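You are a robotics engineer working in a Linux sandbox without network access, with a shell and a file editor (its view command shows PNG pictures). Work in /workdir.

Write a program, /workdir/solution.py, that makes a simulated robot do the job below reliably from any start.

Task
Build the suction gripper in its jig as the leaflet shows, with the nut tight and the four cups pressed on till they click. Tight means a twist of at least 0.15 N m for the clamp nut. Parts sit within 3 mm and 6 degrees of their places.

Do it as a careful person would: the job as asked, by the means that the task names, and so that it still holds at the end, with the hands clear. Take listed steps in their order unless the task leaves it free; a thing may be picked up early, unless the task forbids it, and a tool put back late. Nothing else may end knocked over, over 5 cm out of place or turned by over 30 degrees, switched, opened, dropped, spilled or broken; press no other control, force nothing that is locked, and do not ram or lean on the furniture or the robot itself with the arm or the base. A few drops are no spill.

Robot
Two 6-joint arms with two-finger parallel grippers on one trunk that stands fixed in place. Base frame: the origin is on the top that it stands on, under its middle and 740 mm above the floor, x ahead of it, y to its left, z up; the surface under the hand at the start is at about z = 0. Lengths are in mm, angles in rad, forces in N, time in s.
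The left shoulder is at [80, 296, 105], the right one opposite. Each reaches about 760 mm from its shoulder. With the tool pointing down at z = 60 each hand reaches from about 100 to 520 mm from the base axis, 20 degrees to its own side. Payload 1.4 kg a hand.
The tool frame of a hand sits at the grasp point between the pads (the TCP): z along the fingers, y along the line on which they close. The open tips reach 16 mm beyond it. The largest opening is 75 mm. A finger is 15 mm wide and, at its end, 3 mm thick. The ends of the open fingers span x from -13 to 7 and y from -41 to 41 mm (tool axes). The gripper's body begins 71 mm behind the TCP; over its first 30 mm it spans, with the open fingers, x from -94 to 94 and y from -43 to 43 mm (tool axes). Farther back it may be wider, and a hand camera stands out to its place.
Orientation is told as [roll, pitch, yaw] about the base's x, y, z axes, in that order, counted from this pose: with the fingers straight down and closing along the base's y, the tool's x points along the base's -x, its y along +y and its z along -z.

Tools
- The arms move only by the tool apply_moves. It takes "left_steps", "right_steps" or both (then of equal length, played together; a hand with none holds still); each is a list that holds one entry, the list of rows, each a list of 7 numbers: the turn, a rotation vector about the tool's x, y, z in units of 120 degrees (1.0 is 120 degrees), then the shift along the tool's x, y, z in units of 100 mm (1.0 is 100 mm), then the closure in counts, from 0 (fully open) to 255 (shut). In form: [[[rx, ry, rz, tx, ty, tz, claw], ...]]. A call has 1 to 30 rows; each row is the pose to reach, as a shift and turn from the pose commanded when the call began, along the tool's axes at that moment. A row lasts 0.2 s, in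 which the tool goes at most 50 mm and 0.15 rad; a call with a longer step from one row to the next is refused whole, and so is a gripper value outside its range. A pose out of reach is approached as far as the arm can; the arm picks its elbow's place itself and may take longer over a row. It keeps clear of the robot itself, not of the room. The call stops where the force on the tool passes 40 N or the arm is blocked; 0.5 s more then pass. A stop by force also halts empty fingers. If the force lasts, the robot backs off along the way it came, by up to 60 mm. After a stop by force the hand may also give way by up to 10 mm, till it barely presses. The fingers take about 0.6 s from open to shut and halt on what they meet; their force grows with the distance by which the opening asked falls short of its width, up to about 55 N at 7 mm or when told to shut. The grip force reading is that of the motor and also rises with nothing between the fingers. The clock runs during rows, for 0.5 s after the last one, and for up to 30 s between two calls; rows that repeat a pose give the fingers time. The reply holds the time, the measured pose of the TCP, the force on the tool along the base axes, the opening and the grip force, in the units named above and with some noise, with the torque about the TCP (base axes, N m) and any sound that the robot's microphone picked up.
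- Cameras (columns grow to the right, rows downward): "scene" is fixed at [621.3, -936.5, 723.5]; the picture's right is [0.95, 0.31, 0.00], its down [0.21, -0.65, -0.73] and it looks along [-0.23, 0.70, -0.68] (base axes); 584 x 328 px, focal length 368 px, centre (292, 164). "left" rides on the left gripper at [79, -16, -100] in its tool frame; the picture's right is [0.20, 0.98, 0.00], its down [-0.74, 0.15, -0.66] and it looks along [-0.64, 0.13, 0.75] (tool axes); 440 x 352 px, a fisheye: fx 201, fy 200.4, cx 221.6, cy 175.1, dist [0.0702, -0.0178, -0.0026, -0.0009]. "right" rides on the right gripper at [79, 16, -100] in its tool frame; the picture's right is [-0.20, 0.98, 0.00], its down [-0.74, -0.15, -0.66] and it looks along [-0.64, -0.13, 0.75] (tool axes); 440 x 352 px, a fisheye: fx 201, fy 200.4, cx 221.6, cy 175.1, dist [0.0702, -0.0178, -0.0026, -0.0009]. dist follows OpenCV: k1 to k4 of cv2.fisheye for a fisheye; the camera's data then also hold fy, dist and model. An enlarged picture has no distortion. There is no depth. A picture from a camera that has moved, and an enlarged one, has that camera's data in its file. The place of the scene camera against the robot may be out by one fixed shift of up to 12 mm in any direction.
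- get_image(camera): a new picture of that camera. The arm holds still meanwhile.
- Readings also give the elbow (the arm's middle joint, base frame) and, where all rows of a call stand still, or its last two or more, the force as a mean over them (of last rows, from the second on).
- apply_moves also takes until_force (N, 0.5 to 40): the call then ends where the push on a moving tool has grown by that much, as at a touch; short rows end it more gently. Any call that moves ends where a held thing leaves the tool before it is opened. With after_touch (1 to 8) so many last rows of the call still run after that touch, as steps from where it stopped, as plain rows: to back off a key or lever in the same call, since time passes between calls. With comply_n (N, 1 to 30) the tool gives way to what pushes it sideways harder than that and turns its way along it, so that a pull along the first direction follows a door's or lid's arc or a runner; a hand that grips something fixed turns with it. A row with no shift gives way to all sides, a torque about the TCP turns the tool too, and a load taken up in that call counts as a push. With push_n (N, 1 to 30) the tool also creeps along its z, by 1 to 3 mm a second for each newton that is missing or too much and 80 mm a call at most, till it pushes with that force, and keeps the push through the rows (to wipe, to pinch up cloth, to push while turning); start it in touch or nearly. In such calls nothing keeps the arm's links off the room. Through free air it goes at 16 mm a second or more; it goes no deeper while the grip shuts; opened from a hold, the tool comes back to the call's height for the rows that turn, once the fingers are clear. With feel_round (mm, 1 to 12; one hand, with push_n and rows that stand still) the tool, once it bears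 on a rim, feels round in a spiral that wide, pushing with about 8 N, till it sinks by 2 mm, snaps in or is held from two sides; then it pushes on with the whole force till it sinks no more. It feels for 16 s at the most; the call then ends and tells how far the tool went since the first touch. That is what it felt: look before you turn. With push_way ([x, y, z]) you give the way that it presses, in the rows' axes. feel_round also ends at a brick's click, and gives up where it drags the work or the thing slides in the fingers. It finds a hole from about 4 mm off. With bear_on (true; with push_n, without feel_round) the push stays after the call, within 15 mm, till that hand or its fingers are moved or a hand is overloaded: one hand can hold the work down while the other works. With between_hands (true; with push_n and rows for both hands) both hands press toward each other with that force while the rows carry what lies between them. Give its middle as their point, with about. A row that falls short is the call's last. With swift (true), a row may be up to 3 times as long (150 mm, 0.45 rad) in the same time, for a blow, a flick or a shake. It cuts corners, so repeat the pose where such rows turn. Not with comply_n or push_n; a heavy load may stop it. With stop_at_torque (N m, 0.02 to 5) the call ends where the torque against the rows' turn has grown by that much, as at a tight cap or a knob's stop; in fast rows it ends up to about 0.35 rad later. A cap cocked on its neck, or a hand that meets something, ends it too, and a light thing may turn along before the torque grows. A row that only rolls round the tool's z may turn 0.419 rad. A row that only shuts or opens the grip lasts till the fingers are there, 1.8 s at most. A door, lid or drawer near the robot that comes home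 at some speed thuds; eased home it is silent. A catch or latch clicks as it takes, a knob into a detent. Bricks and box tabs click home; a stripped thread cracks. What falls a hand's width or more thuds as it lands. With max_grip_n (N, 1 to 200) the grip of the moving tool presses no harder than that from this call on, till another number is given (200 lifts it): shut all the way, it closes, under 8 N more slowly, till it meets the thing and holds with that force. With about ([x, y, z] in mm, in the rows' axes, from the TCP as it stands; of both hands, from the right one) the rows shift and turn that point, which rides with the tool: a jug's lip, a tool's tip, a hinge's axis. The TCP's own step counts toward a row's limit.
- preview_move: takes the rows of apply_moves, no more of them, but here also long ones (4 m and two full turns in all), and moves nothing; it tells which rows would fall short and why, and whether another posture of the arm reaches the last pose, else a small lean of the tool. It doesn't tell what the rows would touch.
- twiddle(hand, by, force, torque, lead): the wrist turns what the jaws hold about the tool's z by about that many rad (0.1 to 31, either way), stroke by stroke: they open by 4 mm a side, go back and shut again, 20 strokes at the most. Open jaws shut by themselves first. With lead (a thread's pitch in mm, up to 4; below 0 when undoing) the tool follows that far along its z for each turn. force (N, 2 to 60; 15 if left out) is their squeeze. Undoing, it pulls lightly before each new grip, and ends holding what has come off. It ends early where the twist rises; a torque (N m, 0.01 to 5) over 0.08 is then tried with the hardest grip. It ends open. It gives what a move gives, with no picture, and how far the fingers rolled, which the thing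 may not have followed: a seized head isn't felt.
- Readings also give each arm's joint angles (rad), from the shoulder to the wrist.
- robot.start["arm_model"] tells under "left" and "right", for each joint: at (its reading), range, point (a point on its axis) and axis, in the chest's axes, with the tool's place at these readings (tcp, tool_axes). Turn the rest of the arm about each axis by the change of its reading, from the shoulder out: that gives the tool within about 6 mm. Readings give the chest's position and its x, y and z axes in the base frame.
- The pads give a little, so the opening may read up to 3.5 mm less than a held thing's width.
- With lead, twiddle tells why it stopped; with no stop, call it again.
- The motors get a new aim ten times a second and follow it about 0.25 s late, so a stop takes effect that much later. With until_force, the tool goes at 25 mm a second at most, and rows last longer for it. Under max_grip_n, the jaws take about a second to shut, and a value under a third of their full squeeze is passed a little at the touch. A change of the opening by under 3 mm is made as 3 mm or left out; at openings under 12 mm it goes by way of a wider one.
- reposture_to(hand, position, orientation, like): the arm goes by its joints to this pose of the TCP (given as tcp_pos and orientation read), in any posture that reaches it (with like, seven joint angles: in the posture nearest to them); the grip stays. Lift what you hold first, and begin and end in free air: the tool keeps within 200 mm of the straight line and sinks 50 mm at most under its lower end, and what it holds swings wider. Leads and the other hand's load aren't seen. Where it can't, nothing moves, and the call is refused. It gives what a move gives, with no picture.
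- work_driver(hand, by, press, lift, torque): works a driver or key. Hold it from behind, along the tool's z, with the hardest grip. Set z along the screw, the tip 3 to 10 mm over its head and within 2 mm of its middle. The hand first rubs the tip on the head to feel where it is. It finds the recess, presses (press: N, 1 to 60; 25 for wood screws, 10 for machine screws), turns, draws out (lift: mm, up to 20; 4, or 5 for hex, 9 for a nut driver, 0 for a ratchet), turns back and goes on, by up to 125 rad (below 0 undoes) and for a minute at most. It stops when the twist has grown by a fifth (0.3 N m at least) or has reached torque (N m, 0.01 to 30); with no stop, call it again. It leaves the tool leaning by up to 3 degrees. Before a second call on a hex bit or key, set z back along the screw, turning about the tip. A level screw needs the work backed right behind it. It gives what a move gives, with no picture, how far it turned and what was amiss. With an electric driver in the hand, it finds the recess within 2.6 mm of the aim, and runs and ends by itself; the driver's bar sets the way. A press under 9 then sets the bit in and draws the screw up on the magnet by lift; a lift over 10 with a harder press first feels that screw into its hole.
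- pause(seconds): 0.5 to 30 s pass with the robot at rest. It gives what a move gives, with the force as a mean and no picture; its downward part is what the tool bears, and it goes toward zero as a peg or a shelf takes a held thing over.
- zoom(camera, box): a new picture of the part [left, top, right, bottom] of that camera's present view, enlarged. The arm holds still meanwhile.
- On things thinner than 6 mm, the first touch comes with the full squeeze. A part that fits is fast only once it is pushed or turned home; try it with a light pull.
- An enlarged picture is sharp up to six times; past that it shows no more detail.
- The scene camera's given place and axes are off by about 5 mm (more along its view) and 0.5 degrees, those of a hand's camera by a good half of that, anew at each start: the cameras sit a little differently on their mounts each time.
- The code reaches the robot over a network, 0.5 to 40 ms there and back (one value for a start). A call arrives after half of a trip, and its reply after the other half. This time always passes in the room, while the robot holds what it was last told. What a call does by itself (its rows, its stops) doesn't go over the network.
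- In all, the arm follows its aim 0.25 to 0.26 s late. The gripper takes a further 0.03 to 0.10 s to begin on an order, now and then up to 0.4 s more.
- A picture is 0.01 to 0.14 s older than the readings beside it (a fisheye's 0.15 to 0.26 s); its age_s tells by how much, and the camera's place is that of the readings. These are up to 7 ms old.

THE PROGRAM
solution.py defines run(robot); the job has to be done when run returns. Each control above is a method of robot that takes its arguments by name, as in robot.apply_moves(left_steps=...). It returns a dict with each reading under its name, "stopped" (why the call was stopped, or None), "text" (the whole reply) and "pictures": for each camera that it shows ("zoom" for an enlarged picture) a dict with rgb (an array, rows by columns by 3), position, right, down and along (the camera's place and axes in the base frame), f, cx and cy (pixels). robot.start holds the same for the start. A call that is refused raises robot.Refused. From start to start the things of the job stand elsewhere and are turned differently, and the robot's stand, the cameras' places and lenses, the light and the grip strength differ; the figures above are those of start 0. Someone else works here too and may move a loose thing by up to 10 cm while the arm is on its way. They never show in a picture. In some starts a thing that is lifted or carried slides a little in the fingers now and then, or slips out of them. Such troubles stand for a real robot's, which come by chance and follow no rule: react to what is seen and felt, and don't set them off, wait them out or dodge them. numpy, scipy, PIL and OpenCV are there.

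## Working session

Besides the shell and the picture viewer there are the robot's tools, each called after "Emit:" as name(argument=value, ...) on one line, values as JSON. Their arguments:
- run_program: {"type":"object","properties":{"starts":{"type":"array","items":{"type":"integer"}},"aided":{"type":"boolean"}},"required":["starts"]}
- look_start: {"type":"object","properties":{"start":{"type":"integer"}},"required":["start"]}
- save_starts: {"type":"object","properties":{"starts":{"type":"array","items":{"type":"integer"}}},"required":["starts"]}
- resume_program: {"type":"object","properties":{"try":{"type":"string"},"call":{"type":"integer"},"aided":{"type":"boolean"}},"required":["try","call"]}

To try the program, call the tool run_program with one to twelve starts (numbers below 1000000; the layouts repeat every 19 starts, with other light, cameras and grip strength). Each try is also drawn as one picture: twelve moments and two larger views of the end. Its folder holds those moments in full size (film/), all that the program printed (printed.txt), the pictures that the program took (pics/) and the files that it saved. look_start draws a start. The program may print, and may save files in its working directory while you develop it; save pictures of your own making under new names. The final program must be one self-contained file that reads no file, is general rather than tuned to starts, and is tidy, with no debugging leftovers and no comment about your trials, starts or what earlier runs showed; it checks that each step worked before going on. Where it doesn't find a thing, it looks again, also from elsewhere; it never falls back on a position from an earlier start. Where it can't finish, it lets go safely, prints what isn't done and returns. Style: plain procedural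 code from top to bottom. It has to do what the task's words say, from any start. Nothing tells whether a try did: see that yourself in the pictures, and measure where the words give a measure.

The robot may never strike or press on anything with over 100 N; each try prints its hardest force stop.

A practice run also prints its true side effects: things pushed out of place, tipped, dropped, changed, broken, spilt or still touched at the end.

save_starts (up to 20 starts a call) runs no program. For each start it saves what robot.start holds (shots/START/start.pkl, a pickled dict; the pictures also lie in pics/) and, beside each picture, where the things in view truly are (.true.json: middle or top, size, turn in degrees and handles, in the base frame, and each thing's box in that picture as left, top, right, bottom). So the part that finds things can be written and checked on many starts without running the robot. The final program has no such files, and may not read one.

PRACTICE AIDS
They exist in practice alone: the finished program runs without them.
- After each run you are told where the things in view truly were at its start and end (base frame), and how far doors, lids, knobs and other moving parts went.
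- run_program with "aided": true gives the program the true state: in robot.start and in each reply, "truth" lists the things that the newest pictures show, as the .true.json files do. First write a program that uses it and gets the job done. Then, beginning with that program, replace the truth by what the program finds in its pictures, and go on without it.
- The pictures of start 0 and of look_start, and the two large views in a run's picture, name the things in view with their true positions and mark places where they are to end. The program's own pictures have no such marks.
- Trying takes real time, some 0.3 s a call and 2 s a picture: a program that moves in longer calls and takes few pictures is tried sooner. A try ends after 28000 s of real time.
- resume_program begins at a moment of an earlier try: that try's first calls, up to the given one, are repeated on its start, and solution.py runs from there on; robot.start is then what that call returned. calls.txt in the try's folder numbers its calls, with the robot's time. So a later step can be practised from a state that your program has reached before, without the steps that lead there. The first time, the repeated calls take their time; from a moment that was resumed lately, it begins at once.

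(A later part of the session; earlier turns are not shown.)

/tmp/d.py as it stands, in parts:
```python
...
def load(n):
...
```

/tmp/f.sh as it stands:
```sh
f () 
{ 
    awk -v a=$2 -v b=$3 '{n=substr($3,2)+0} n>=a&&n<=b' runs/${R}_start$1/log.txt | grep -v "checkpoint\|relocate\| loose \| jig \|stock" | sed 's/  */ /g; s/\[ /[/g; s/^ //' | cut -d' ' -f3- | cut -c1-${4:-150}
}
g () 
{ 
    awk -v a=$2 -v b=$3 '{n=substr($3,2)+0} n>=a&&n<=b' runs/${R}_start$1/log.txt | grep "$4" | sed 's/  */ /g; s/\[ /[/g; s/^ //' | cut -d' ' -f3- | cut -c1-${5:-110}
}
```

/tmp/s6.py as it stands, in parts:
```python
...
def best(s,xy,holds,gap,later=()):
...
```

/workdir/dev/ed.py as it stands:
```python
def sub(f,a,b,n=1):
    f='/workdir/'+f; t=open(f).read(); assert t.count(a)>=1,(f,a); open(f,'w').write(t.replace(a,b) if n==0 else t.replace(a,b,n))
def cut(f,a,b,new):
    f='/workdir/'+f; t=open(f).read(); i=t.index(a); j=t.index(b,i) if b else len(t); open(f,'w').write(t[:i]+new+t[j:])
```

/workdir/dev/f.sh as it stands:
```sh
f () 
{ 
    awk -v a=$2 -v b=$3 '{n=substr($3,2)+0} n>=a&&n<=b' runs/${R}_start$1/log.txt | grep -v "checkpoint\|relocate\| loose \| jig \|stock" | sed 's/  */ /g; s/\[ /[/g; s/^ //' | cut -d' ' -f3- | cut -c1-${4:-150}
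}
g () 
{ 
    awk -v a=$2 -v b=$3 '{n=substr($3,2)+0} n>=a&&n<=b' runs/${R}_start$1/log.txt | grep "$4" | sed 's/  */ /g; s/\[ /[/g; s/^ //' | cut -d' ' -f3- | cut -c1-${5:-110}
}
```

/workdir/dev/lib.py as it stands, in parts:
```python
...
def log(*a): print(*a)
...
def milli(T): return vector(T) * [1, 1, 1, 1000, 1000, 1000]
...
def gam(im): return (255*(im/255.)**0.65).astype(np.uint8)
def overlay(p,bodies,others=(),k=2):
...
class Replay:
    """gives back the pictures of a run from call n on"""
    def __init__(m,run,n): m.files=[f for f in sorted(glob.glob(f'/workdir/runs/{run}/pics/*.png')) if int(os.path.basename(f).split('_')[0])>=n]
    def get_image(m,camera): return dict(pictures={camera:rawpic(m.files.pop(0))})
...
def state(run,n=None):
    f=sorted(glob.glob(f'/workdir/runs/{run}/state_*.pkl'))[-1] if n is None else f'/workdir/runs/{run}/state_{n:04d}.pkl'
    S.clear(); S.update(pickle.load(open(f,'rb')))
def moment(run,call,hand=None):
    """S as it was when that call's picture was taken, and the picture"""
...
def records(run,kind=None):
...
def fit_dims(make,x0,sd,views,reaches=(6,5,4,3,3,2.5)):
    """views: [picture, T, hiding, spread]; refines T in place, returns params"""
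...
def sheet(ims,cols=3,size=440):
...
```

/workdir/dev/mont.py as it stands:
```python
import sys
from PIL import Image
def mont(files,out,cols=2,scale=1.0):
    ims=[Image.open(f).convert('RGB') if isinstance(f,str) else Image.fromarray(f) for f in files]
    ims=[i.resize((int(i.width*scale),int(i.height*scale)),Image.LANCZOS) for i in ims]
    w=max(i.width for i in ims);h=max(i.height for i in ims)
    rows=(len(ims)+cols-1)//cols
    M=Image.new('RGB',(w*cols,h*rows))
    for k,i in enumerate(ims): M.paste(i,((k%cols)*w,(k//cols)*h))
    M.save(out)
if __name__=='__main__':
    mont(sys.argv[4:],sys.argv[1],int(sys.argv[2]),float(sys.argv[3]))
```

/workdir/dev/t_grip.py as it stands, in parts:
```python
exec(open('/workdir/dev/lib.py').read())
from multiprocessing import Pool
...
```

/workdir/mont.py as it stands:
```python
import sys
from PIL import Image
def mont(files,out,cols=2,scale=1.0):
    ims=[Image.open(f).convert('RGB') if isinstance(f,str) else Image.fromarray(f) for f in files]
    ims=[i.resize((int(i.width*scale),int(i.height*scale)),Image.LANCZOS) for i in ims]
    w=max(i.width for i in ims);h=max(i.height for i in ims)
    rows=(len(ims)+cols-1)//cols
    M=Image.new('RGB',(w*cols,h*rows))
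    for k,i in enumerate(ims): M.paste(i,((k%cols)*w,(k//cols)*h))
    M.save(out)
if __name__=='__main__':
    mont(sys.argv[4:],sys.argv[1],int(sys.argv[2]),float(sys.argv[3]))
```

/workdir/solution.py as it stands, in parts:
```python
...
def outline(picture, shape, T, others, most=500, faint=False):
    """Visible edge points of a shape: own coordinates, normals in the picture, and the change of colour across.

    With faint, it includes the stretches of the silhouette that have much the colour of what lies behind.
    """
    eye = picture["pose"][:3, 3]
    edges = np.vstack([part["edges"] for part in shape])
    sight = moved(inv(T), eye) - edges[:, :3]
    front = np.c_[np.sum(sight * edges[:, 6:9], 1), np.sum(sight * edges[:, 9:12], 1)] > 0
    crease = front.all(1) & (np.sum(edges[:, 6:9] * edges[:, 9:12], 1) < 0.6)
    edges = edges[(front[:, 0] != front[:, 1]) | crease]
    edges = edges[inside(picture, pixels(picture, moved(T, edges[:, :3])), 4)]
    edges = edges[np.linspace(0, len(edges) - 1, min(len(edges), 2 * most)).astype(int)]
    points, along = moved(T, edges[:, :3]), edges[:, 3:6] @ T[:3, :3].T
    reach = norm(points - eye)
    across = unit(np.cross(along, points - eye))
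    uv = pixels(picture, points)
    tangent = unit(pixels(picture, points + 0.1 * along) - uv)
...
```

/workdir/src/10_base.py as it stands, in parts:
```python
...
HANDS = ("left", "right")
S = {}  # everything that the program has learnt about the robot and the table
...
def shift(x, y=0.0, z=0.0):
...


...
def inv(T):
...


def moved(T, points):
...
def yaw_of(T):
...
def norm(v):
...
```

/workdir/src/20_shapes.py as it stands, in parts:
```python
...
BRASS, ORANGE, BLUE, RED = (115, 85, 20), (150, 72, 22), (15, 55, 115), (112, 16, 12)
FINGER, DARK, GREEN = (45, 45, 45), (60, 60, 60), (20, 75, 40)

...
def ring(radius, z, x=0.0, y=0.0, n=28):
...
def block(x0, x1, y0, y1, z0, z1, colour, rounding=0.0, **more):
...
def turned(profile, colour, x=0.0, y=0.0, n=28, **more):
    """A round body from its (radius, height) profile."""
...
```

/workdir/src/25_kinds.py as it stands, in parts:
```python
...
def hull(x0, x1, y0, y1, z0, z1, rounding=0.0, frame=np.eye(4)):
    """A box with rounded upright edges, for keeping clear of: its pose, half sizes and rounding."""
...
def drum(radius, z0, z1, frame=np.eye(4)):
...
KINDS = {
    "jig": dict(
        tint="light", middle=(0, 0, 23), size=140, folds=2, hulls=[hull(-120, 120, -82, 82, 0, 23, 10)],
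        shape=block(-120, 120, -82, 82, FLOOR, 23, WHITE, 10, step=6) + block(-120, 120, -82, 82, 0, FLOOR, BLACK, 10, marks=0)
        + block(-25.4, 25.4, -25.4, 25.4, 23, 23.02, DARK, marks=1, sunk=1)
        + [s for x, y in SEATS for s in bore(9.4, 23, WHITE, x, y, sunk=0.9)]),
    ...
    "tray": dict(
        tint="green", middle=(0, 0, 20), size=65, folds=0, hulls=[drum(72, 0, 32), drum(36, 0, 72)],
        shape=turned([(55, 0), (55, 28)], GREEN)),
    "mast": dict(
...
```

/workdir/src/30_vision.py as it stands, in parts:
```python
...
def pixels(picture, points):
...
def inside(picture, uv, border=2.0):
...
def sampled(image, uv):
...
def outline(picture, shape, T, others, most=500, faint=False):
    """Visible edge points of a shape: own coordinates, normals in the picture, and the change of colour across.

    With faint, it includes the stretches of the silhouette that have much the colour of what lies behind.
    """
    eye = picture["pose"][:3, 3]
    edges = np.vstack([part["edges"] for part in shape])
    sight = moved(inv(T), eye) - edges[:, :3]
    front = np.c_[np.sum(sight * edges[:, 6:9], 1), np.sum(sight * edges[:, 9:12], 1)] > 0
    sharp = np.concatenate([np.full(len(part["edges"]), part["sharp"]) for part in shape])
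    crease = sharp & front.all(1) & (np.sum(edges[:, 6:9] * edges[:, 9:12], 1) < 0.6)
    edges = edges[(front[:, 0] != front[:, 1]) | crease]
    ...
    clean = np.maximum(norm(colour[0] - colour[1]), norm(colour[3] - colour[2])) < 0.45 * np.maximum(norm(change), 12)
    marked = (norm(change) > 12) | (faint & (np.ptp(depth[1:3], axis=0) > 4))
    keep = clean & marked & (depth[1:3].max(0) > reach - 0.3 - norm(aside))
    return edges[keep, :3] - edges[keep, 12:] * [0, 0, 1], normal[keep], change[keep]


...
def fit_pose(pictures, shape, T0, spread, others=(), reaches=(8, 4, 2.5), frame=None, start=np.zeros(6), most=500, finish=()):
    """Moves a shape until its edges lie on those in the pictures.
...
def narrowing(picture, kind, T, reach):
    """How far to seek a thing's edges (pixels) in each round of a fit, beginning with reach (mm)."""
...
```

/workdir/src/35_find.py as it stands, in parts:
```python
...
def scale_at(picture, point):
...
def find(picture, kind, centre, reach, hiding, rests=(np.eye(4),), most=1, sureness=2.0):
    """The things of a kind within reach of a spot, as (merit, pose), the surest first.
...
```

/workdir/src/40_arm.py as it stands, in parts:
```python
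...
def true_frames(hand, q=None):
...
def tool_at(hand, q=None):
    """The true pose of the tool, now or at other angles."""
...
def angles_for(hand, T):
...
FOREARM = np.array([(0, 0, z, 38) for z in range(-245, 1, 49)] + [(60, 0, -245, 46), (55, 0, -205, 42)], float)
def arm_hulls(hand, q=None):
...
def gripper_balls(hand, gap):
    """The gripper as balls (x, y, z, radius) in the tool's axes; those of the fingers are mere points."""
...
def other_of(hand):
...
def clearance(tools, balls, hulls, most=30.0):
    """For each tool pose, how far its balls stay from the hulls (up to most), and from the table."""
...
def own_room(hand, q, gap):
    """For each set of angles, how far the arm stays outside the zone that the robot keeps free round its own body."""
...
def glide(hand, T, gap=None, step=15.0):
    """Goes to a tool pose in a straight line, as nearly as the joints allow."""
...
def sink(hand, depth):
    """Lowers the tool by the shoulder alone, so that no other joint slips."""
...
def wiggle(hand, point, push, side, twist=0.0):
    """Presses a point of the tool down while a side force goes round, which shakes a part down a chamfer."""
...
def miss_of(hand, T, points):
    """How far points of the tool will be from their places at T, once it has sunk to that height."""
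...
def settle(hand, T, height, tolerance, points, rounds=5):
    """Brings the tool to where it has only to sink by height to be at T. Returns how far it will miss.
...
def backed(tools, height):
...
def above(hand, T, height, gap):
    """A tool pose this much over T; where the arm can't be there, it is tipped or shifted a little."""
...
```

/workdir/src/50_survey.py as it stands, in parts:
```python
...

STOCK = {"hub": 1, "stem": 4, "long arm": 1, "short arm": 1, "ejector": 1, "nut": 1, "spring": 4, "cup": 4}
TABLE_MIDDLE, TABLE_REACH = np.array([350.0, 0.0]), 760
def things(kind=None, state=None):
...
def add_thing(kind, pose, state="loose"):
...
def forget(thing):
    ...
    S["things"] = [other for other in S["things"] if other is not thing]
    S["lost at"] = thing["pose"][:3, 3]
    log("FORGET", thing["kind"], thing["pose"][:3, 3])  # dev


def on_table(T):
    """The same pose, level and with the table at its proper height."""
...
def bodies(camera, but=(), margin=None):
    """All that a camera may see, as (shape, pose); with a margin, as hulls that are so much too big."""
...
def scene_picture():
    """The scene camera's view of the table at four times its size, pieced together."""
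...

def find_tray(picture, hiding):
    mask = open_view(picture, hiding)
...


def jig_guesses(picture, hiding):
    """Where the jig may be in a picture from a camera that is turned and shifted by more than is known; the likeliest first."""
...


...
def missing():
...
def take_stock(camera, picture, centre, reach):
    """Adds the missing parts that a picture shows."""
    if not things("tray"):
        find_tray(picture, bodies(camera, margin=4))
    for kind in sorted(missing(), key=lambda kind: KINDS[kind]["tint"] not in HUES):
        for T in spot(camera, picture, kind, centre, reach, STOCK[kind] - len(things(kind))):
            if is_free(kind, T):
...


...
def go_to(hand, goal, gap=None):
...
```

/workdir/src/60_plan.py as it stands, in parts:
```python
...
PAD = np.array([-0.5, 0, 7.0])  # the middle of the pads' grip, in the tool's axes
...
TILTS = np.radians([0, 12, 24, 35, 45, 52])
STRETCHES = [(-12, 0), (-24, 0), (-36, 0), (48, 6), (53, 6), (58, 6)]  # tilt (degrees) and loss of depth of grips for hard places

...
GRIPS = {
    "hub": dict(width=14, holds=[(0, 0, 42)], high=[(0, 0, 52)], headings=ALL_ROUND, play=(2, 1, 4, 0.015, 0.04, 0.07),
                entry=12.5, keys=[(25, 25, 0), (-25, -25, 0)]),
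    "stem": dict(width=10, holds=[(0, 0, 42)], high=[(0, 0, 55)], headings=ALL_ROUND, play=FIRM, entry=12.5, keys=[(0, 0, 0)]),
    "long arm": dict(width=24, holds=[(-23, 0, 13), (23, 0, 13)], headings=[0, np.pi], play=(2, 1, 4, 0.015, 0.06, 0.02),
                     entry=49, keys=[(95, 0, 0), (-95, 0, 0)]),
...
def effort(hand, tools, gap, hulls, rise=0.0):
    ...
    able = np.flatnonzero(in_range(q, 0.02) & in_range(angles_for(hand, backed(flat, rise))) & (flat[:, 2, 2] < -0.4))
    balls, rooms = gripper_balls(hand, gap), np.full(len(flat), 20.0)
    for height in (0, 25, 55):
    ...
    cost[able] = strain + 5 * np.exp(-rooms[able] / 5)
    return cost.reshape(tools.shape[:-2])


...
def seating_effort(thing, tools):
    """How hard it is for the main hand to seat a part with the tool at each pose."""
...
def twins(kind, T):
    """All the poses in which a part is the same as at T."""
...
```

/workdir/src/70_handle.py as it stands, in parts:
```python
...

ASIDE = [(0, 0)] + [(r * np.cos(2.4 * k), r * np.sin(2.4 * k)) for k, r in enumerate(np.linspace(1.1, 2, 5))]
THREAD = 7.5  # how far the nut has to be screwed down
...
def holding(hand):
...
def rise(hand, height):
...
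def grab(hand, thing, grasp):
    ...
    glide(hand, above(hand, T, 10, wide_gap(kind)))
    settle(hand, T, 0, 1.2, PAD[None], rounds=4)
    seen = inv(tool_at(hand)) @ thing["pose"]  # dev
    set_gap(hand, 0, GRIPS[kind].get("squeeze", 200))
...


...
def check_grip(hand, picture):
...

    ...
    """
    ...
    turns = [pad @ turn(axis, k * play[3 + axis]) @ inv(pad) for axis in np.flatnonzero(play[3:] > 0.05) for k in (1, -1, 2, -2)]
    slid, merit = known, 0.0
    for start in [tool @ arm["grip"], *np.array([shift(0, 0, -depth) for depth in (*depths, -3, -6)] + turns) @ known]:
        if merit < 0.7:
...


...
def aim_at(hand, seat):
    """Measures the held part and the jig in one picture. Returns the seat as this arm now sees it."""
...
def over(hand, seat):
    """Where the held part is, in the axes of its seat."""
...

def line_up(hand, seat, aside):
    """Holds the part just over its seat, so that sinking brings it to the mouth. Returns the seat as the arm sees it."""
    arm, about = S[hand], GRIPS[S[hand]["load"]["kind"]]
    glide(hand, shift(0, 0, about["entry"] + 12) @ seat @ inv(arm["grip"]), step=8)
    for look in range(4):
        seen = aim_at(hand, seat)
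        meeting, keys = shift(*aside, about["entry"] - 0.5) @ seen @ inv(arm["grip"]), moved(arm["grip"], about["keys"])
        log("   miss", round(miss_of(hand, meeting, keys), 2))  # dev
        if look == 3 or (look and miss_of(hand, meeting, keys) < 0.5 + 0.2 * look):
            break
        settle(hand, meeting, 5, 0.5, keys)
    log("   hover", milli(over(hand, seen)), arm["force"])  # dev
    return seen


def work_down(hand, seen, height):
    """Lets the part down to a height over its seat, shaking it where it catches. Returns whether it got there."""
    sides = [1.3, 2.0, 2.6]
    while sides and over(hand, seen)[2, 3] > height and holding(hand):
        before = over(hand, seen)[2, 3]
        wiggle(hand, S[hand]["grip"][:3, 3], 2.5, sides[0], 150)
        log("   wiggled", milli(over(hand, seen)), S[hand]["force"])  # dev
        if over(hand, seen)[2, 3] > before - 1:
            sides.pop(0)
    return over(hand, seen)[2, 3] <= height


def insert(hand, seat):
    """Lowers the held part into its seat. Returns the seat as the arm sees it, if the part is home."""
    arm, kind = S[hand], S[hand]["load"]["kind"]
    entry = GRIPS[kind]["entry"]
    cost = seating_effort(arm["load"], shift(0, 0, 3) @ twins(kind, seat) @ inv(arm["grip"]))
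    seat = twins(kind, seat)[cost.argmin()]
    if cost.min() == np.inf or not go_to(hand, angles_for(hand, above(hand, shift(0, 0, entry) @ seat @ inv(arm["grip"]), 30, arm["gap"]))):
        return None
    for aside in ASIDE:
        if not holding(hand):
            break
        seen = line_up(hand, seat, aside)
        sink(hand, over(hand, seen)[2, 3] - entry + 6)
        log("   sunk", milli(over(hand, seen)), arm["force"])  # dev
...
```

View /tmp/m.png

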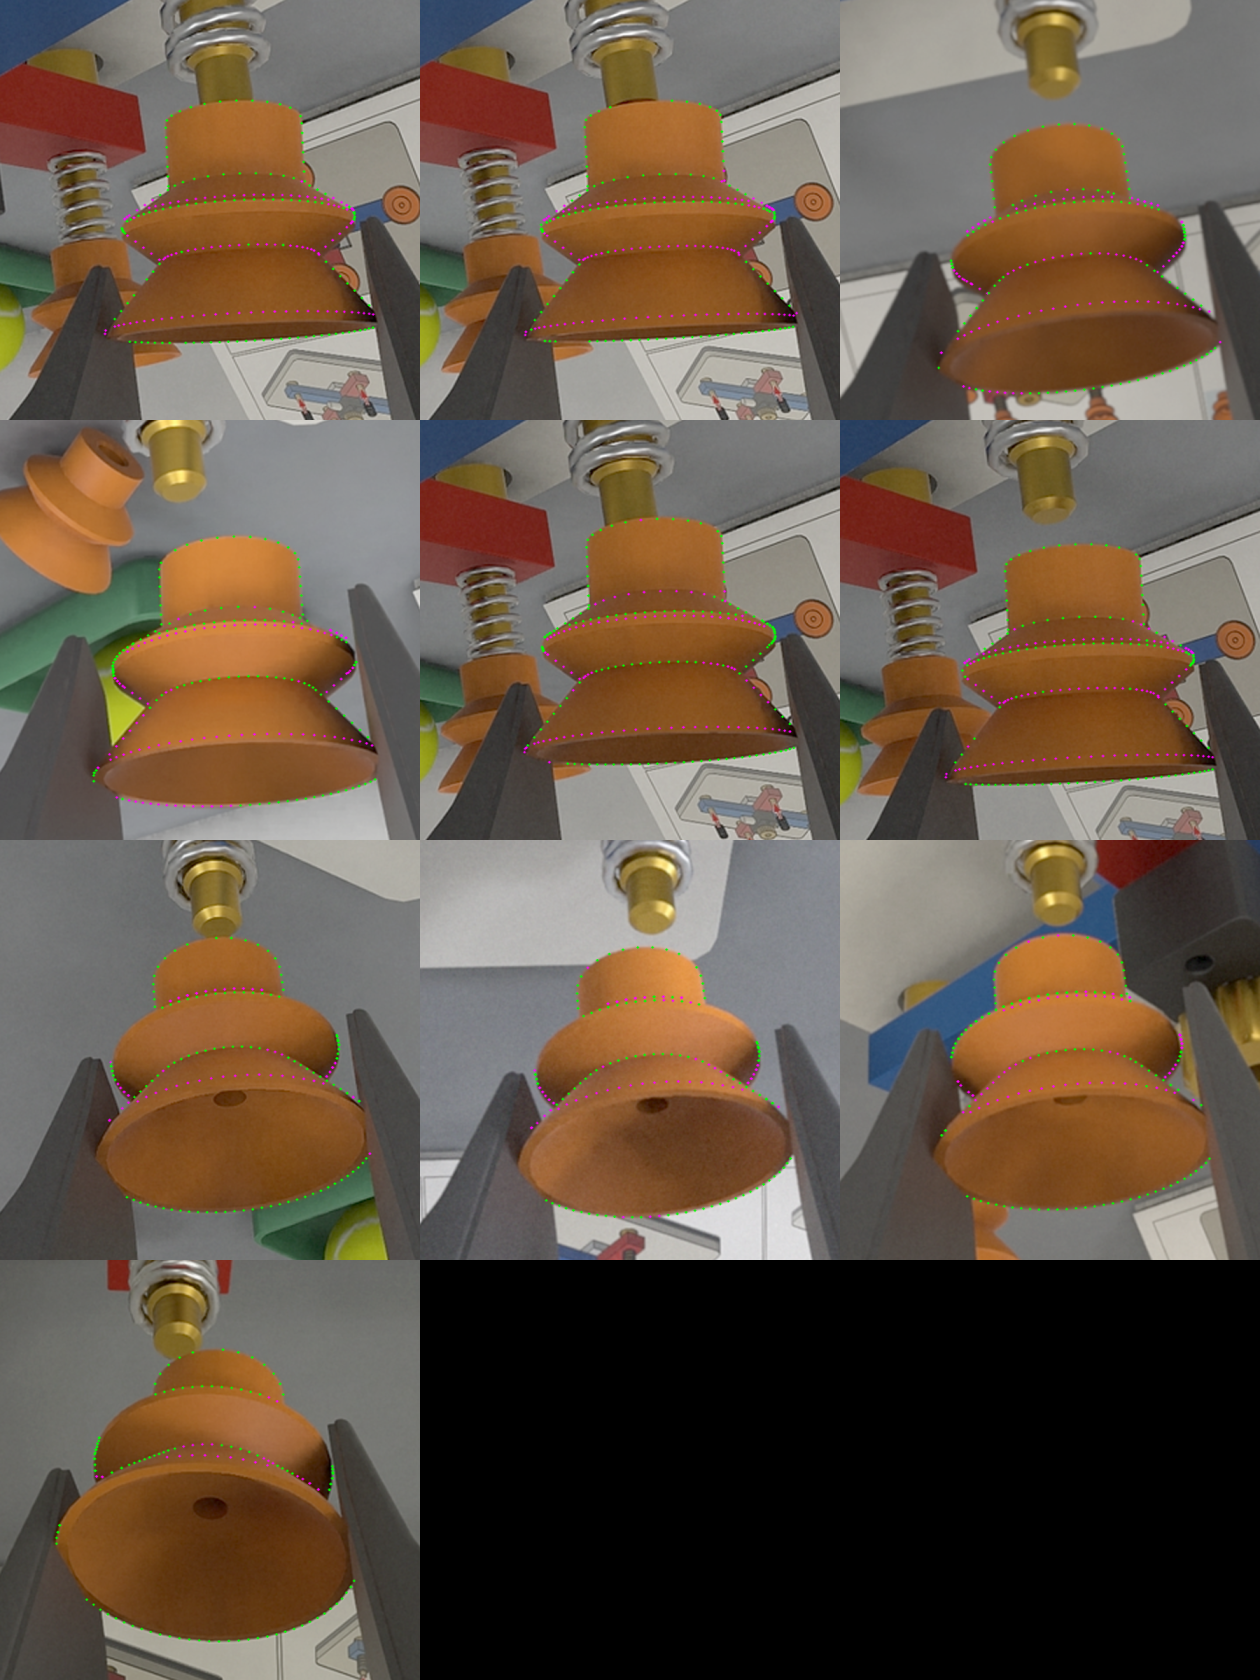

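```bash
cd /workdir && cat > /tmp/e2.py <<'E'
import sys; sys.path.insert(0,'/workdir/dev')
from ed import *
sub('src/30_vision.py','''    sharp = np.concatenate([np.full(len(part["edges"]), part["sharp"]) for part in shape])
    crease = sharp & front.all(1) & (np.sum''','''    crease = front.all(1) & (np.sum''')
sub('src/30_vision.py','''    edges = np.vstack([part["edges"] for part in shape])
    sight''','''    edges = np.vstack([np.c_[part["edges"], np.full(len(part["edges"]), part["sharp"])] for part in shape])
    sight''')
sub('src/30_vision.py','''    marked = (norm(change) > 12) | (faint & (np.ptp(depth[1:3], axis=0) > 4))
''','''    marked = np.where(np.ptp(depth[1:3], axis=0) > 4, faint | (norm(change) > 12), edges[:, 13] * norm(change) > 12)
''')
sub('src/30_vision.py','edges[keep, 12:] *','edges[keep, 12:13] *')
sub('src/70_handle.py','''    slid, merit = known, 0.0
    for start in [tool @ arm["grip"], *np''','''    coarse = fit_pose([picture], shape, known, play, hiding, narrowing(picture, kind, known, 4), pad)[0]
    slid, merit = known, 0.0
    for start in [tool @ arm["grip"], coarse, *np''')
E
python3 /tmp/e2.py; python3 dev/t_grip.py 040 cup; python3 - <<'E'
import pickle,numpy as np
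np.set_printoptions(precision=1,suppress=True,linewidth=200)
R=pickle.load(open('/tmp/grip.pkl','rb'))
print(np.percentile([r[4] for r in R],[0,10,50,90])*100,np.percentile([r[5] for r in R],[0,10,50,90])*100)
for r in R:
    if r[0]=='207' and r[1]>560 and r[1]<600: print(r[1],'%.2f'%r[4],r[6])
E
```

```text
191 535 cup SLID 0.71>0.90 [ 1.2 -0.3 -0.6  8.9 -0.3  2.3]
193 629 cup SLID 0.18>0.95 [  0.4   0.5   1.6 102.1 -19.1   2.1]
193 713 cup SLID 0.64>0.88 [ 0.9 -0.4 -0.8 15.5 -3.9 -3.1]
196 630 cup SLID 0.64>0.89 [ 0.8 -0.  -0.5 28.8  4.8  0.2]
197 863 cup SLID 0.55>0.89 [  1.4  -0.5  -1.2 -21.3  -5.5   2.6]
202 739 cup SLID 0.62>0.92 [  1.6  -0.4  -0.4 -14.5   0.2   1. ]
207 516 cup SLID 0.54>0.82 [ 1.5 -0.3 -0.9 -5.4  2.8 -4. ]
cup 79 slid 44 unseen 0 t 0.8
[72.8 75.8 86.  92.1] [13.4 18.  64.1 90.2]
570 0.87 [  0.9   0.3  -2.2 105.3  -4.4  -5.2]
573 0.92 [  0.8   0.4  -2.1 106.2  -1.9  -4.5]
575 0.86 [  0.8   0.4  -2.1 107.7  -1.   -6.7]
581 0.84 [  0.8   0.4  -2.2 106.5  12.5  -6.5]
583 0.86 [  0.8   0.4  -2.1 108.9  12.2  -4.6]
585 0.83 [  0.8   0.4  -2.2 108.6  10.1  -4.8]
591 0.83 [  0.8   0.4  -2.3 104.6  26.1  -1. ]
593 0.83 [  0.6   0.4  -2.2 107.   30.4  -4. ]
599 0.85 [  0.5   0.4  -2.2 105.4  41.8  -7.9]
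```

```bash
cd /workdir && cat > /tmp/e3.py <<'E'
import sys; sys.path.insert(0,'/workdir/dev')
from ed import *
cut('src/70_handle.py','def line_up',None,'''def line_up(hand, seat, aside):
    """Holds the part just over its seat, so that sinking brings it to the mouth.

    Returns the seat as the arm sees it; None if the part is gone or can't be brought there.
    """
    arm, about = S[hand], GRIPS[S[hand]["load"]["kind"]]
    for look in range(4):
        if not holding(hand):
            return None
        seen = aim_at(hand, seat)
        meeting, keys = shift(*aside, about["entry"] - 0.5) @ seen @ inv(arm["grip"]), moved(arm["grip"], about["keys"])
        log("   miss", round(miss_of(hand, meeting, keys), 2))  # dev
        if look == 3 or (look and miss_of(hand, meeting, keys) < 0.5 + 0.2 * look):
            break
        if look == 0:
            glide(hand, shift(0, 0, 12) @ meeting, step=8)
        settle(hand, meeting, 7, 0.5, keys)
    log("   hover", milli(over(hand, seen)), arm["force"])  # dev
    return seen if miss_of(hand, meeting, keys) < 2.5 else None


def work_down(hand, seen, height):
    """Lets the part down to a height over its seat, shaking it where it catches. Returns whether it got there."""
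    sides = [1.3, 2.0, 2.6]
    while holding(hand) and norm(over(hand, seen)[:2, 3]) < 6:
        before = over(hand, seen)[2, 3]
        if before <= height or not sides:
            return before <= height
        wiggle(hand, S[hand]["grip"][:3, 3], 2.5, sides[0], 150)
        log("   wiggled", milli(over(hand, seen)), S[hand]["force"])  # dev
        if over(hand, seen)[2, 3] > before - 1:
            sides.pop(0)
    return False


def lower_in(hand, seen):
    """Lowers a part that is lined up. Returns whether it is home, or for the nut, on its thread."""
    arm, kind = S[hand], S[hand]["load"]["kind"]
    entry = GRIPS[kind]["entry"]
    sink(hand, over(hand, seen)[2, 3] - entry + 6)
    log("   sunk", milli(over(hand, seen)), arm["force"])  # dev
    if kind == "nut":
        wiggle(hand, arm["grip"][:3, 3], 2.5, 1.3, 150)
        log("   wiggled", milli(over(hand, seen)), arm["force"])  # dev
        return abs(over(hand, seen)[2, 3] - THREAD) < 2.5 and norm(over(hand, seen)[:2, 3]) < 4
    if not work_down(hand, seen, entry - 4):
        return False
    glide(hand, shift(0, 0, -3) @ seen @ inv(arm["grip"]), step=4)
    log("   down", milli(over(hand, seen)), arm["force"])  # dev
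    return work_down(hand, seen, 3.5 if kind == "cup" else 2)


def insert(hand, seat):
    """Puts the held part into its seat. Returns the seat as the arm sees it, if the part is home."""
    arm, kind = S[hand], S[hand]["load"]["kind"]
    entry = GRIPS[kind]["entry"]
    cost = seating_effort(arm["load"], shift(0, 0, 3) @ twins(kind, seat) @ inv(arm["grip"]))
    seat = twins(kind, seat)[cost.argmin()]
    if cost.min() == np.inf or not go_to(hand, angles_for(hand, above(hand, shift(0, 0, entry) @ seat @ inv(arm["grip"]), 30, arm["gap"]))):
        return None
    for aside in ASIDE:
        seen = line_up(hand, seat, aside)
        if seen is None or lower_in(hand, seen):
            return seen
        log("RETRY", kind)  # dev
        glide(hand, shift(0, 0, entry + 15 - over(hand, seen)[2, 3]) @ tool_at(hand), step=8)
    return None
''')
sub('src/70_handle.py',"for k, r in enumerate(np.linspace(1.1, 2, 5))]","for k, r in enumerate(np.linspace(1.1, 2, 4))]")
sub('src/50_survey.py','''    S["lost at"] = thing["pose"][:3, 3]
''','''    S["lost at"], thing["state"] = thing["pose"][:3, 3], "lost"
''')
cut('src/70_handle.py','''    settle(hand, T, 0, 1.2''','''    seen = inv(tool_at(hand)) @ thing''','''    if settle(hand, T, 3, 1.2, PAD[None], rounds=4) > 5:
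        log("NOT THERE")  # dev
        rise(hand, 80)
        return False
    sink(hand, tool_at(hand)[2, 3] - T[2, 3])
''')
sub('src/60_plan.py','''STRETCHES = [(-12, 0), (-24, 0), (-36, 0), (48, 6), (53, 6), (58, 6)]  # tilt (degrees) and loss of depth of grips for hard places''',
'''# the tilt (degrees) and the loss of depth of grips for hard places
STRETCHES = [(-12, 0), (-24, 0), (-36, 0), (-24, 6), (-12, 6), (0, 6), (12, 6), (24, 6), (36, 6), (48, 6), (53, 6), (58, 6)]''')
cut('src/60_plan.py','''    balls, rooms = gripper_balls''','''    return cost.reshape''','''    balls, rooms, own = gripper_balls(hand, gap), np.full(len(flat), 20.0), np.full(len(flat), 20.0)
    for height in (0, 25, 55):
        if len(able):
            poses = backed(flat[able], height)
            room, lowest = clearance(poses, balls, hulls, 20.0)
            angles = angles_for(hand, poses)
            own[able] = np.minimum(own[able], own_room(hand, np.where(np.isnan(angles), q[able], angles), gap))
            rooms[able] = np.minimum(rooms[able], room)
            able = able[(rooms[able] > 1.5) & (own[able] > -4) & (lowest > 1.2)]
    strain = 1.5 * q[able, 4] ** 2 + 0.15 * q[able, 5] ** 2 + 3 * np.maximum(1 - q[able, 2], 0) + 2 * np.maximum(q[able, 2] - 2.3, 0)
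    cost[able] = strain + 5 * np.exp(-np.minimum(rooms, own + 1.5)[able] / 5) + 6 * np.maximum(-own[able], 0)
''')
E
python3 /tmp/e3.py; cat > /tmp/t3.py <<'E'
exec(open('/workdir/dev/lib.py').read())
C=[]
for d in sorted(glob.glob('/workdir/runs/040_*')):
    run=os.path.basename(d); best=[]
    for f in sorted(glob.glob(d+'/meta_*.pkl')):
        n,light=pickle.load(open(f,'rb')); c=int(f[-8:-4]); S.clear(); S.update(light)
        if not things('tray') or 'front' not in S: continue
        pf=[x for x in sorted(glob.glob(d+'/pics/*.json'),key=lambda f:int(os.path.basename(f).split('_')[0])) if not os.path.basename(x).startswith('000')][n-1]
        p=json.load(open(pf)); h=S['working']; p['pose']=tool_at(h)@S[h]['lens']; p['size']=(440,440)
        T=things('tray')[0]['pose']; uv=pixels(p,moved(T,ring(55,20,n=12)))
        if inside(p,uv).mean()>.9 and norm(np.array(p['position'])-p['pose'][:3,3])<60: best.append((scale_at(p,T[:3,3]),run,c))
    if best: C+=sorted(best)[-1:]; print(run,len(best),max(best),things('tray')[0]['pose'][:2,3],(inv(S['front'])@things('tray')[0]['pose'])[:2,3])
ims=[]
for s,run,c in C:
    p=moment(run,c); T=things('tray')[0]['pose']; g=np.stack([*np.meshgrid(np.arange(-100,100,.5),np.arange(100,-100,-.5)),np.full((400,400),25.)],-1)
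    R=S['front'].copy(); R[:2,3]=T[:2,3]
    ims.append(gam(sampled(p['rgb'].astype(np.float32),pixels(p,moved(R,g)))))
pickle.dump(C,open('/tmp/tray.pkl','wb')); sheet(ims,3,400)
E
python3 /tmp/t3.py
```

```text
040_start191 7 (np.float64(0.6705149957562871), '040_start191', 75) [ 728.45 -246.24] [383.06 184.26]
040_start193 12 (np.float64(0.7039063675962848), '040_start193', 154) [ 481.71 -587.72] [388.81 169.55]
040_start196 40 (np.float64(1.8921663311479153), '040_start196', 687) [ 668.7  -210.01] [255.03 163.38]
040_start197 22 (np.float64(1.0096859712055126), '040_start197', 167) [ 732. -398.] [403.21 107.2 ]
040_start202 13 (np.float64(1.5130327438402438), '040_start202', 769) [ 732.17 -213.36] [332.43 193.52]
040_start203 11 (np.float64(0.9625238225862618), '040_start203', 302) [ 692.94 -390.58] [356.54 106.87]
040_start205 1 (np.float64(0.2819170600381641), '040_start205', 80) [530.28 -92.86] [332.63 263.4 ]
040_start207 8 (np.float64(1.4865933127949988), '040_start207', 519) [ 740.47 -245.61] [288.21 230.19]
040_start208 13 (np.float64(0.7215965111165797), '040_start208', 338) [ 630.85 -352.03] [312.22  83.45]
```

View /tmp/m.png

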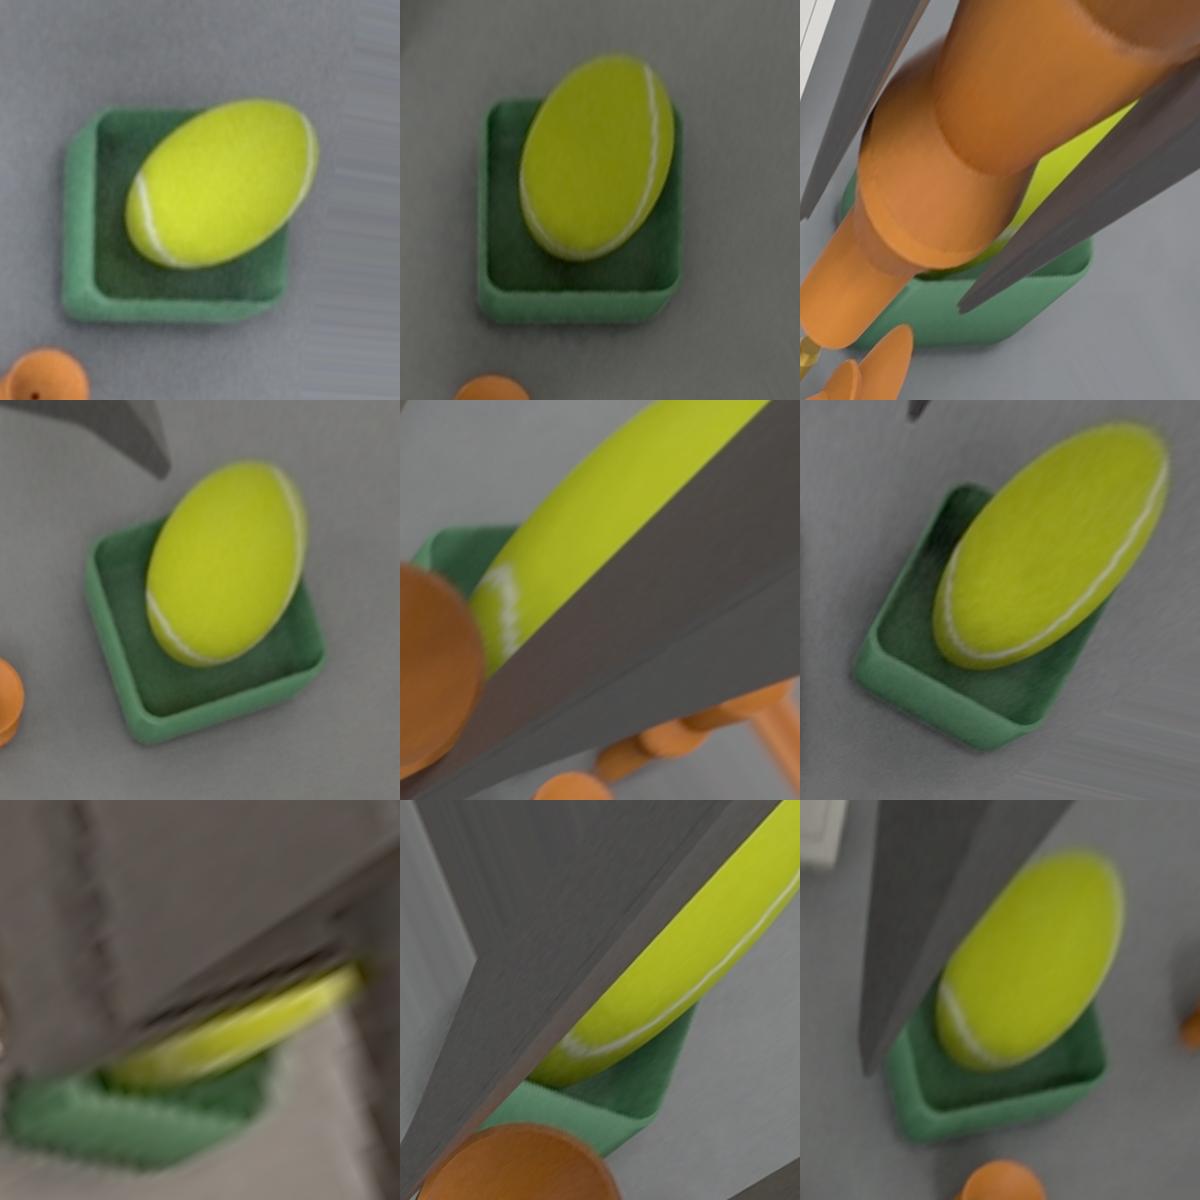

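```bash
cd /workdir && cat > /tmp/t4.py <<'E'
exec(open('/workdir/dev/lib.py').read())
C=pickle.load(open('/tmp/tray.pkl','rb'))
GREEN=(35,85,50); LIME=(125,145,15)
def make(w,h,r,z):
    return block(-w,w,-w,w,0,h,GREEN,8,step=50/12*w/48)+turned([(r*np.sin(a),z-r*np.cos(a)) for a in np.linspace(0.9,2.9,6)],LIME,n=16,step=100,sharp=False)
KINDS['tray'].update(shape=make(48,22,33,36),folds=4,middle=(0,0,20),size=60)
views=[]; ims=[]
for s,run,c in C:
    if run[-3:] not in ('191','193','197','203','208'): continue
    p=moment(run,c); h=S['working']; t=things('tray')[0]; hid=bodies(h,[t])
    f=find(p,'tray',t['pose'][:2,3],30,hid,sureness=3); print(run,[(round(a,2),round(b,2),(T[:3,3]-t['pose'][:3,3]).round(1),round(yaw_of(T),2)) for a,b,T in f])
    views.append([p,f[0][2],hid,[4,4,2,.004,.004,.05]])
try: x=fit_dims(make,[48,22,33,36],3,views,(4,3,3,2.5))
except Exception as e: print(e); x=[48,22,33,36]
for p,T,hid,_ in views:
    im=overlay(p,[(make(*x),T)],hid,4); u=(pixels(p,moved(T,[0,0,25]))*4).astype(int); k=int(4*75*scale_at(p,T[:3,3])); ims.append(im[max(u[1]-k,0):u[1]+k,max(u[0]-k,0):u[0]+k])
sheet(ims,5,280)
E
python3 /tmp/t4.py
```

```text
040_start191 [(np.float64(0.64), np.float32(0.87), array([-4.1,  1.6,  1.6]), np.float64(0.76))]
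040_start193 [(np.float64(0.61), np.float32(0.83), array([3.7, 5.9, 1.7]), np.float64(-0.01))]
040_start197 [(np.float64(0.6), np.float32(0.91), array([ 1.4, -4. ,  3.5]), np.float64(1.1))]
040_start203 [(np.float64(0.6), np.float32(0.91), array([ 0.6, -1.4,  1. ]), np.float64(0.29))]
040_start208 [(np.float64(0.65), np.float32(0.92), array([ 2.2, -0.6, -1. ]), np.float64(0.99))]
dims [47.74, 23.01, 33.84, 35.27] +- [0.21, 0.29, 0.17, 0.35] share [0.95 0.88 0.94 0.77 0.8 ]
```

View /tmp/m.png

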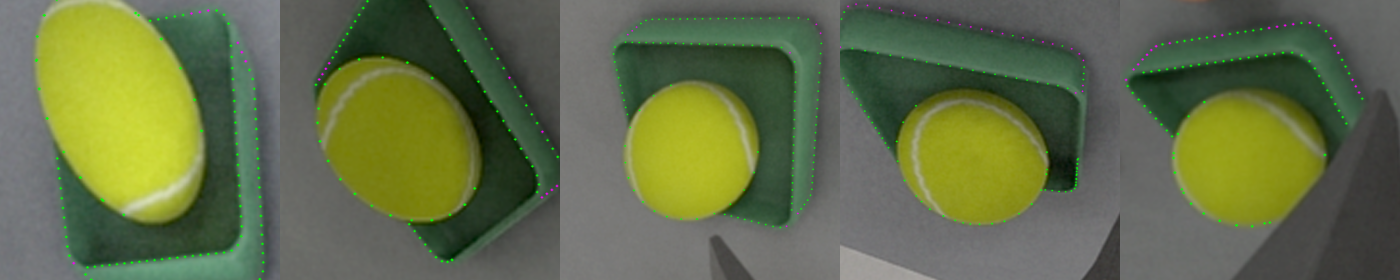

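```bash
cd /workdir && cat > /tmp/e4.py <<'E'
import sys; sys.path.insert(0,'/workdir/dev')
from ed import *
sub('src/25_kinds.py','''        tint="green", middle=(0, 0, 20), size=65, folds=0, hulls=[drum(72, 0, 32), drum(36, 0, 72)],
        shape=turned([(55, 0), (55, 28)], GREEN)),''','''        tint="green", middle=(0, 0, 20), size=60, folds=4, rough=1.0, hulls=[hull(-52, 52, -52, 52, 0, 26, 14), drum(36, 0, 72)],
        shape=block(-47.7, 47.7, -47.7, 47.7, 0, 23, GREEN, 8, step=4, sharp=False)
        + turned([(33.8 * np.sin(a), 35.3 - 33.8 * np.cos(a)) for a in np.linspace(0.9, 2.9, 6)], LIME, n=16, step=8, sharp=False)),''')
sub('src/20_shapes.py','FINGER, DARK, GREEN = (45, 45, 45), (60, 60, 60), (20, 75, 40)','FINGER, DARK, GREEN, LIME = (45, 45, 45), (60, 60, 60), (35, 85, 50), (125, 145, 15)')
cut('src/50_survey.py','def find_tray','def jig_guesses','')
sub('src/50_survey.py','''    if not things("tray"):
        find_tray(picture, bodies(camera, margin=4))
''','''    if not things("tray"):
        for _, _, T in find(picture, "tray", TABLE_MIDDLE, TABLE_REACH, bodies(camera, margin=4), sureness=3)[:1]:
            add_thing("tray", on_table(T))
''')
E
python3 /tmp/e4.py; cat > /tmp/t5.py <<'E'
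exec(open('/workdir/dev/lib.py').read())
log=lambda *a:None
ims=[]
for d in sorted(glob.glob('/workdir/runs/040_*')+glob.glob('/workdir/runs/037_*')):
    run=os.path.basename(d)
    if not glob.glob(d+'/state_*'): continue
    state(run); old=things('tray')
    pics=sorted(glob.glob(d+'/pics/*.png'),key=lambda f:int(os.path.basename(f).split('_')[0]))
    first=[f for f in pics if f.endswith('_scene.png') and not os.path.basename(f).startswith('000')][0]
    S['robot']=Replay(run,int(os.path.basename(first).split('_')[0])); S['robot'].files=pics[pics.index(first):]
    for h in HANDS: S[h]['q']=S[h]['rest']
    p=scene_picture(); S['things']=[t for t in S['things'] if t['state']=='fixed' and t['kind']!='tray']
    f=find(p,'tray',TABLE_MIDDLE,TABLE_REACH,bodies('scene',margin=4),sureness=3)
    print(run,[('%.2f %.2f'%(a,b),(T[:3,3]-old[0]['pose'][:3,3]).round(0) if old else T[:2,3],round(float(yaw_of(T)%(np.pi/2)),2)) for a,b,T in f])
    if f:
        T=f[0][2]; u=pixels(p,moved(T,[0,0,25])).astype(int); k=int(75*scale_at(p,T[:3,3])); ims.append(overlay(p,[(KINDS['tray']['shape'],T)],(),1)[max(u[1]-k,0):u[1]+k,max(u[0]-k,0):u[0]+k])
sheet(ims,7,180)
E
python3 /tmp/t5.py
```

```text
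037_start39 [('0.77 0.94', array([-3.,  1.,  0.]), 0.77)]
037_start40 [('0.70 0.94', array([-3., -0.,  0.]), 1.32)]
037_start41 [('0.65 0.93', array([ 1.,  0., -0.]), 0.03)]
037_start42 [('0.74 0.81', array([-0.,  2.,  0.]), 0.79)]
037_start43 [('0.69 0.86', array([5., 3., 1.]), 0.89)]
037_start45 []
037_start52 [('1.00 0.81', array([-4., -6., -1.]), 0.83)]
040_start191 [('0.86 0.86', array([-5.,  3.,  1.]), 0.75)]
040_start193 [('0.59 0.82', array([ 4.,  5., -1.]), 1.56)]
040_start196 []
040_start197 [('0.67 0.93', array([ 1., -2.,  0.]), 1.09)]
040_start202 [('0.79 0.91', array([-4., -5.,  1.]), 0.8)]
040_start203 [('0.57 0.91', array([-1.,  1.,  0.]), 0.25)]
040_start205 [('0.80 0.93', array([-5., -2., -0.]), 1.37)]
040_start207 [('0.66 0.86', array([ 2.,  0., -0.]), 0.47)]
040_start208 [('0.67 0.90', array([ 1.,  2., -1.]), 0.99)]
```

View /tmp/m.png

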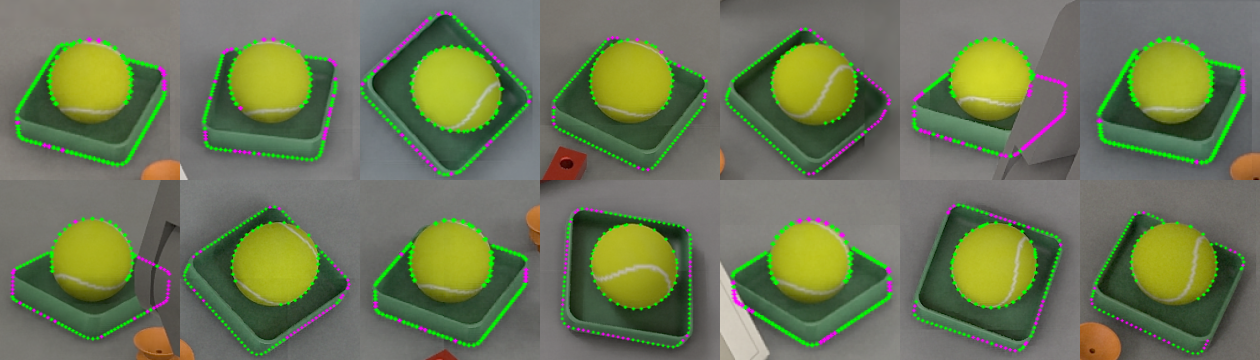

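```bash
cd /workdir && cat > /tmp/e5.py <<'E'
import sys; sys.path.insert(0,'/workdir/dev')
from ed import *
cut('src/50_survey.py','''    if not things("tray"):''','''    for kind in sorted(missing()''','')
sub('src/50_survey.py','"spring": 4, "cup": 4}','"spring": 4, "cup": 4, "tray": 1}')
sub('src/25_kinds.py','folds=4, rough=1.0, hulls=[hull(-52','folds=4, rough=1.6, hulls=[hull(-52')
E
python3 /tmp/e5.py; source dev/f.sh; R=040; f 203 112 124 140; f 203 152 160 140; cat > /tmp/t6.py <<'E'
exec(open('/workdir/dev/lib.py').read())
run='040_start203'; state(run)
print([(t['kind'],t['pose'][:2,3].round(),round(yaw_of(t['pose']),2)) for t in things(state='fixed')])
Q={}
for r in records(run,'send'):
    c,_,hand,rows,q,F,gap=r
    if c in (121,122,123,157,158,159):
        print(c,hand,rows[0],q,F,'other',Q.get(other_of(hand)))
        fr=true_frames(hand,rows)
        for name,H in [(t['kind'],[(t['pose']@T,a,b) for T,a,b in KINDS[t['kind']]['hulls']]) for t in things(state='fixed')]+[('other',arm_hulls(other_of(hand),Q[other_of(hand)]))]:
            d=clearance(fr[2],FOREARM,H,60.)[0]
            if d.min()<50: print('   ',name,d.round())
    Q[hand]=q
E
python3 /tmp/t6.py
```

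```text
#112 close-up spring 1.75 [384.74 -41.2 ]
#113 close-up spring 0.31 [31.55 202.15]
#114 close-up spring 0.38 [227.09 368.98]
#115 close-up spring 0.32 [30.91 243.87]
#115 add spring [384.74 -41.2 0. ] -122.76871914676362
#117 search right [669.09 -514.08 15. ] 84 69 ['spring']
#119 search right [665.16 -267.05 15. ] 50 61 ['spring']
#120 close-up spring 0.26 [662.24 -175.24]
#121 close-up spring 0.32 [615.24 -484.72]
#122 HEARD the left forearm leant on something, up to 5 N
#124 search right [146.61 203.99 15. ] 113 56 ['spring']
#152 close-up spring 0.16 [347.5 -393.69]
#154 search left [528.2 -200.04 15. ] 66 28 ['spring']
#155 close-up spring 0.5 [678.99 -200.03]
#156 close-up spring 1.3 [479.14 -130.55]
#156 add spring [479.14 -130.55 0. ] 115.45358712647382
#156 plan hub [443.68 -79.81] right cost 0.2 tilt 12 to None
#158 HEARD the left forearm leant on something, up to 8 N
[('mast', array([ 10., -11.]), np.float64(0.0)), ('jig', array([ 365., -214.]), np.float64(2.36)), ('leaflet', array([607.,  11.]), np.float64(-0.79)), ('wall', array([685.,  89.]), np.float64(-0.79)), ('tray', array([ 693., -391.]), np.float64(0.0))]
122 left [ 0.42 -0.4   1.83  1.44  0.01  0.01] [ 1.5   0.18  1.27  1.45 -0.    0.01] [-1.4 -6.5 -4.6] other [0.32 0.63 0.89 1.03 0.58 1.62]
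    wall [60. 60. 60. 60. 59. 52. 47. 44. 45. 50. 58. 31.  9.  9. 13.]
123 right [0.37 0.59 0.91 1.08 0.5  1.61] [ 1.06  0.49  1.04  1.35 -0.42  1.52] [-2.2 -3.3 -3.3] other [ 1.5   0.18  1.27  1.45 -0.    0.01]
157 left [-0.78  0.51  1.13  0.92  0.06 -1.71] [ 0.42 -0.39  1.86  1.19  0.03 -0.82] [3.3 0.1 2.7] other [-1.5   0.2   1.26  1.44  0.    0.  ]
158 left [ 0.53 -0.43  1.89  1.25  0.01 -0.72] [ 1.5   0.18  1.28  1.45 -0.01 -0.02] [ 1.  -4.4 -2.9] other [-1.5   0.2   1.26  1.44  0.    0.  ]
    wall [60. 60. 60. 60. 60. 60. 60. 60. 60. 60. 60. 60. 60. 60. 38. 10. 10. 13.]
```

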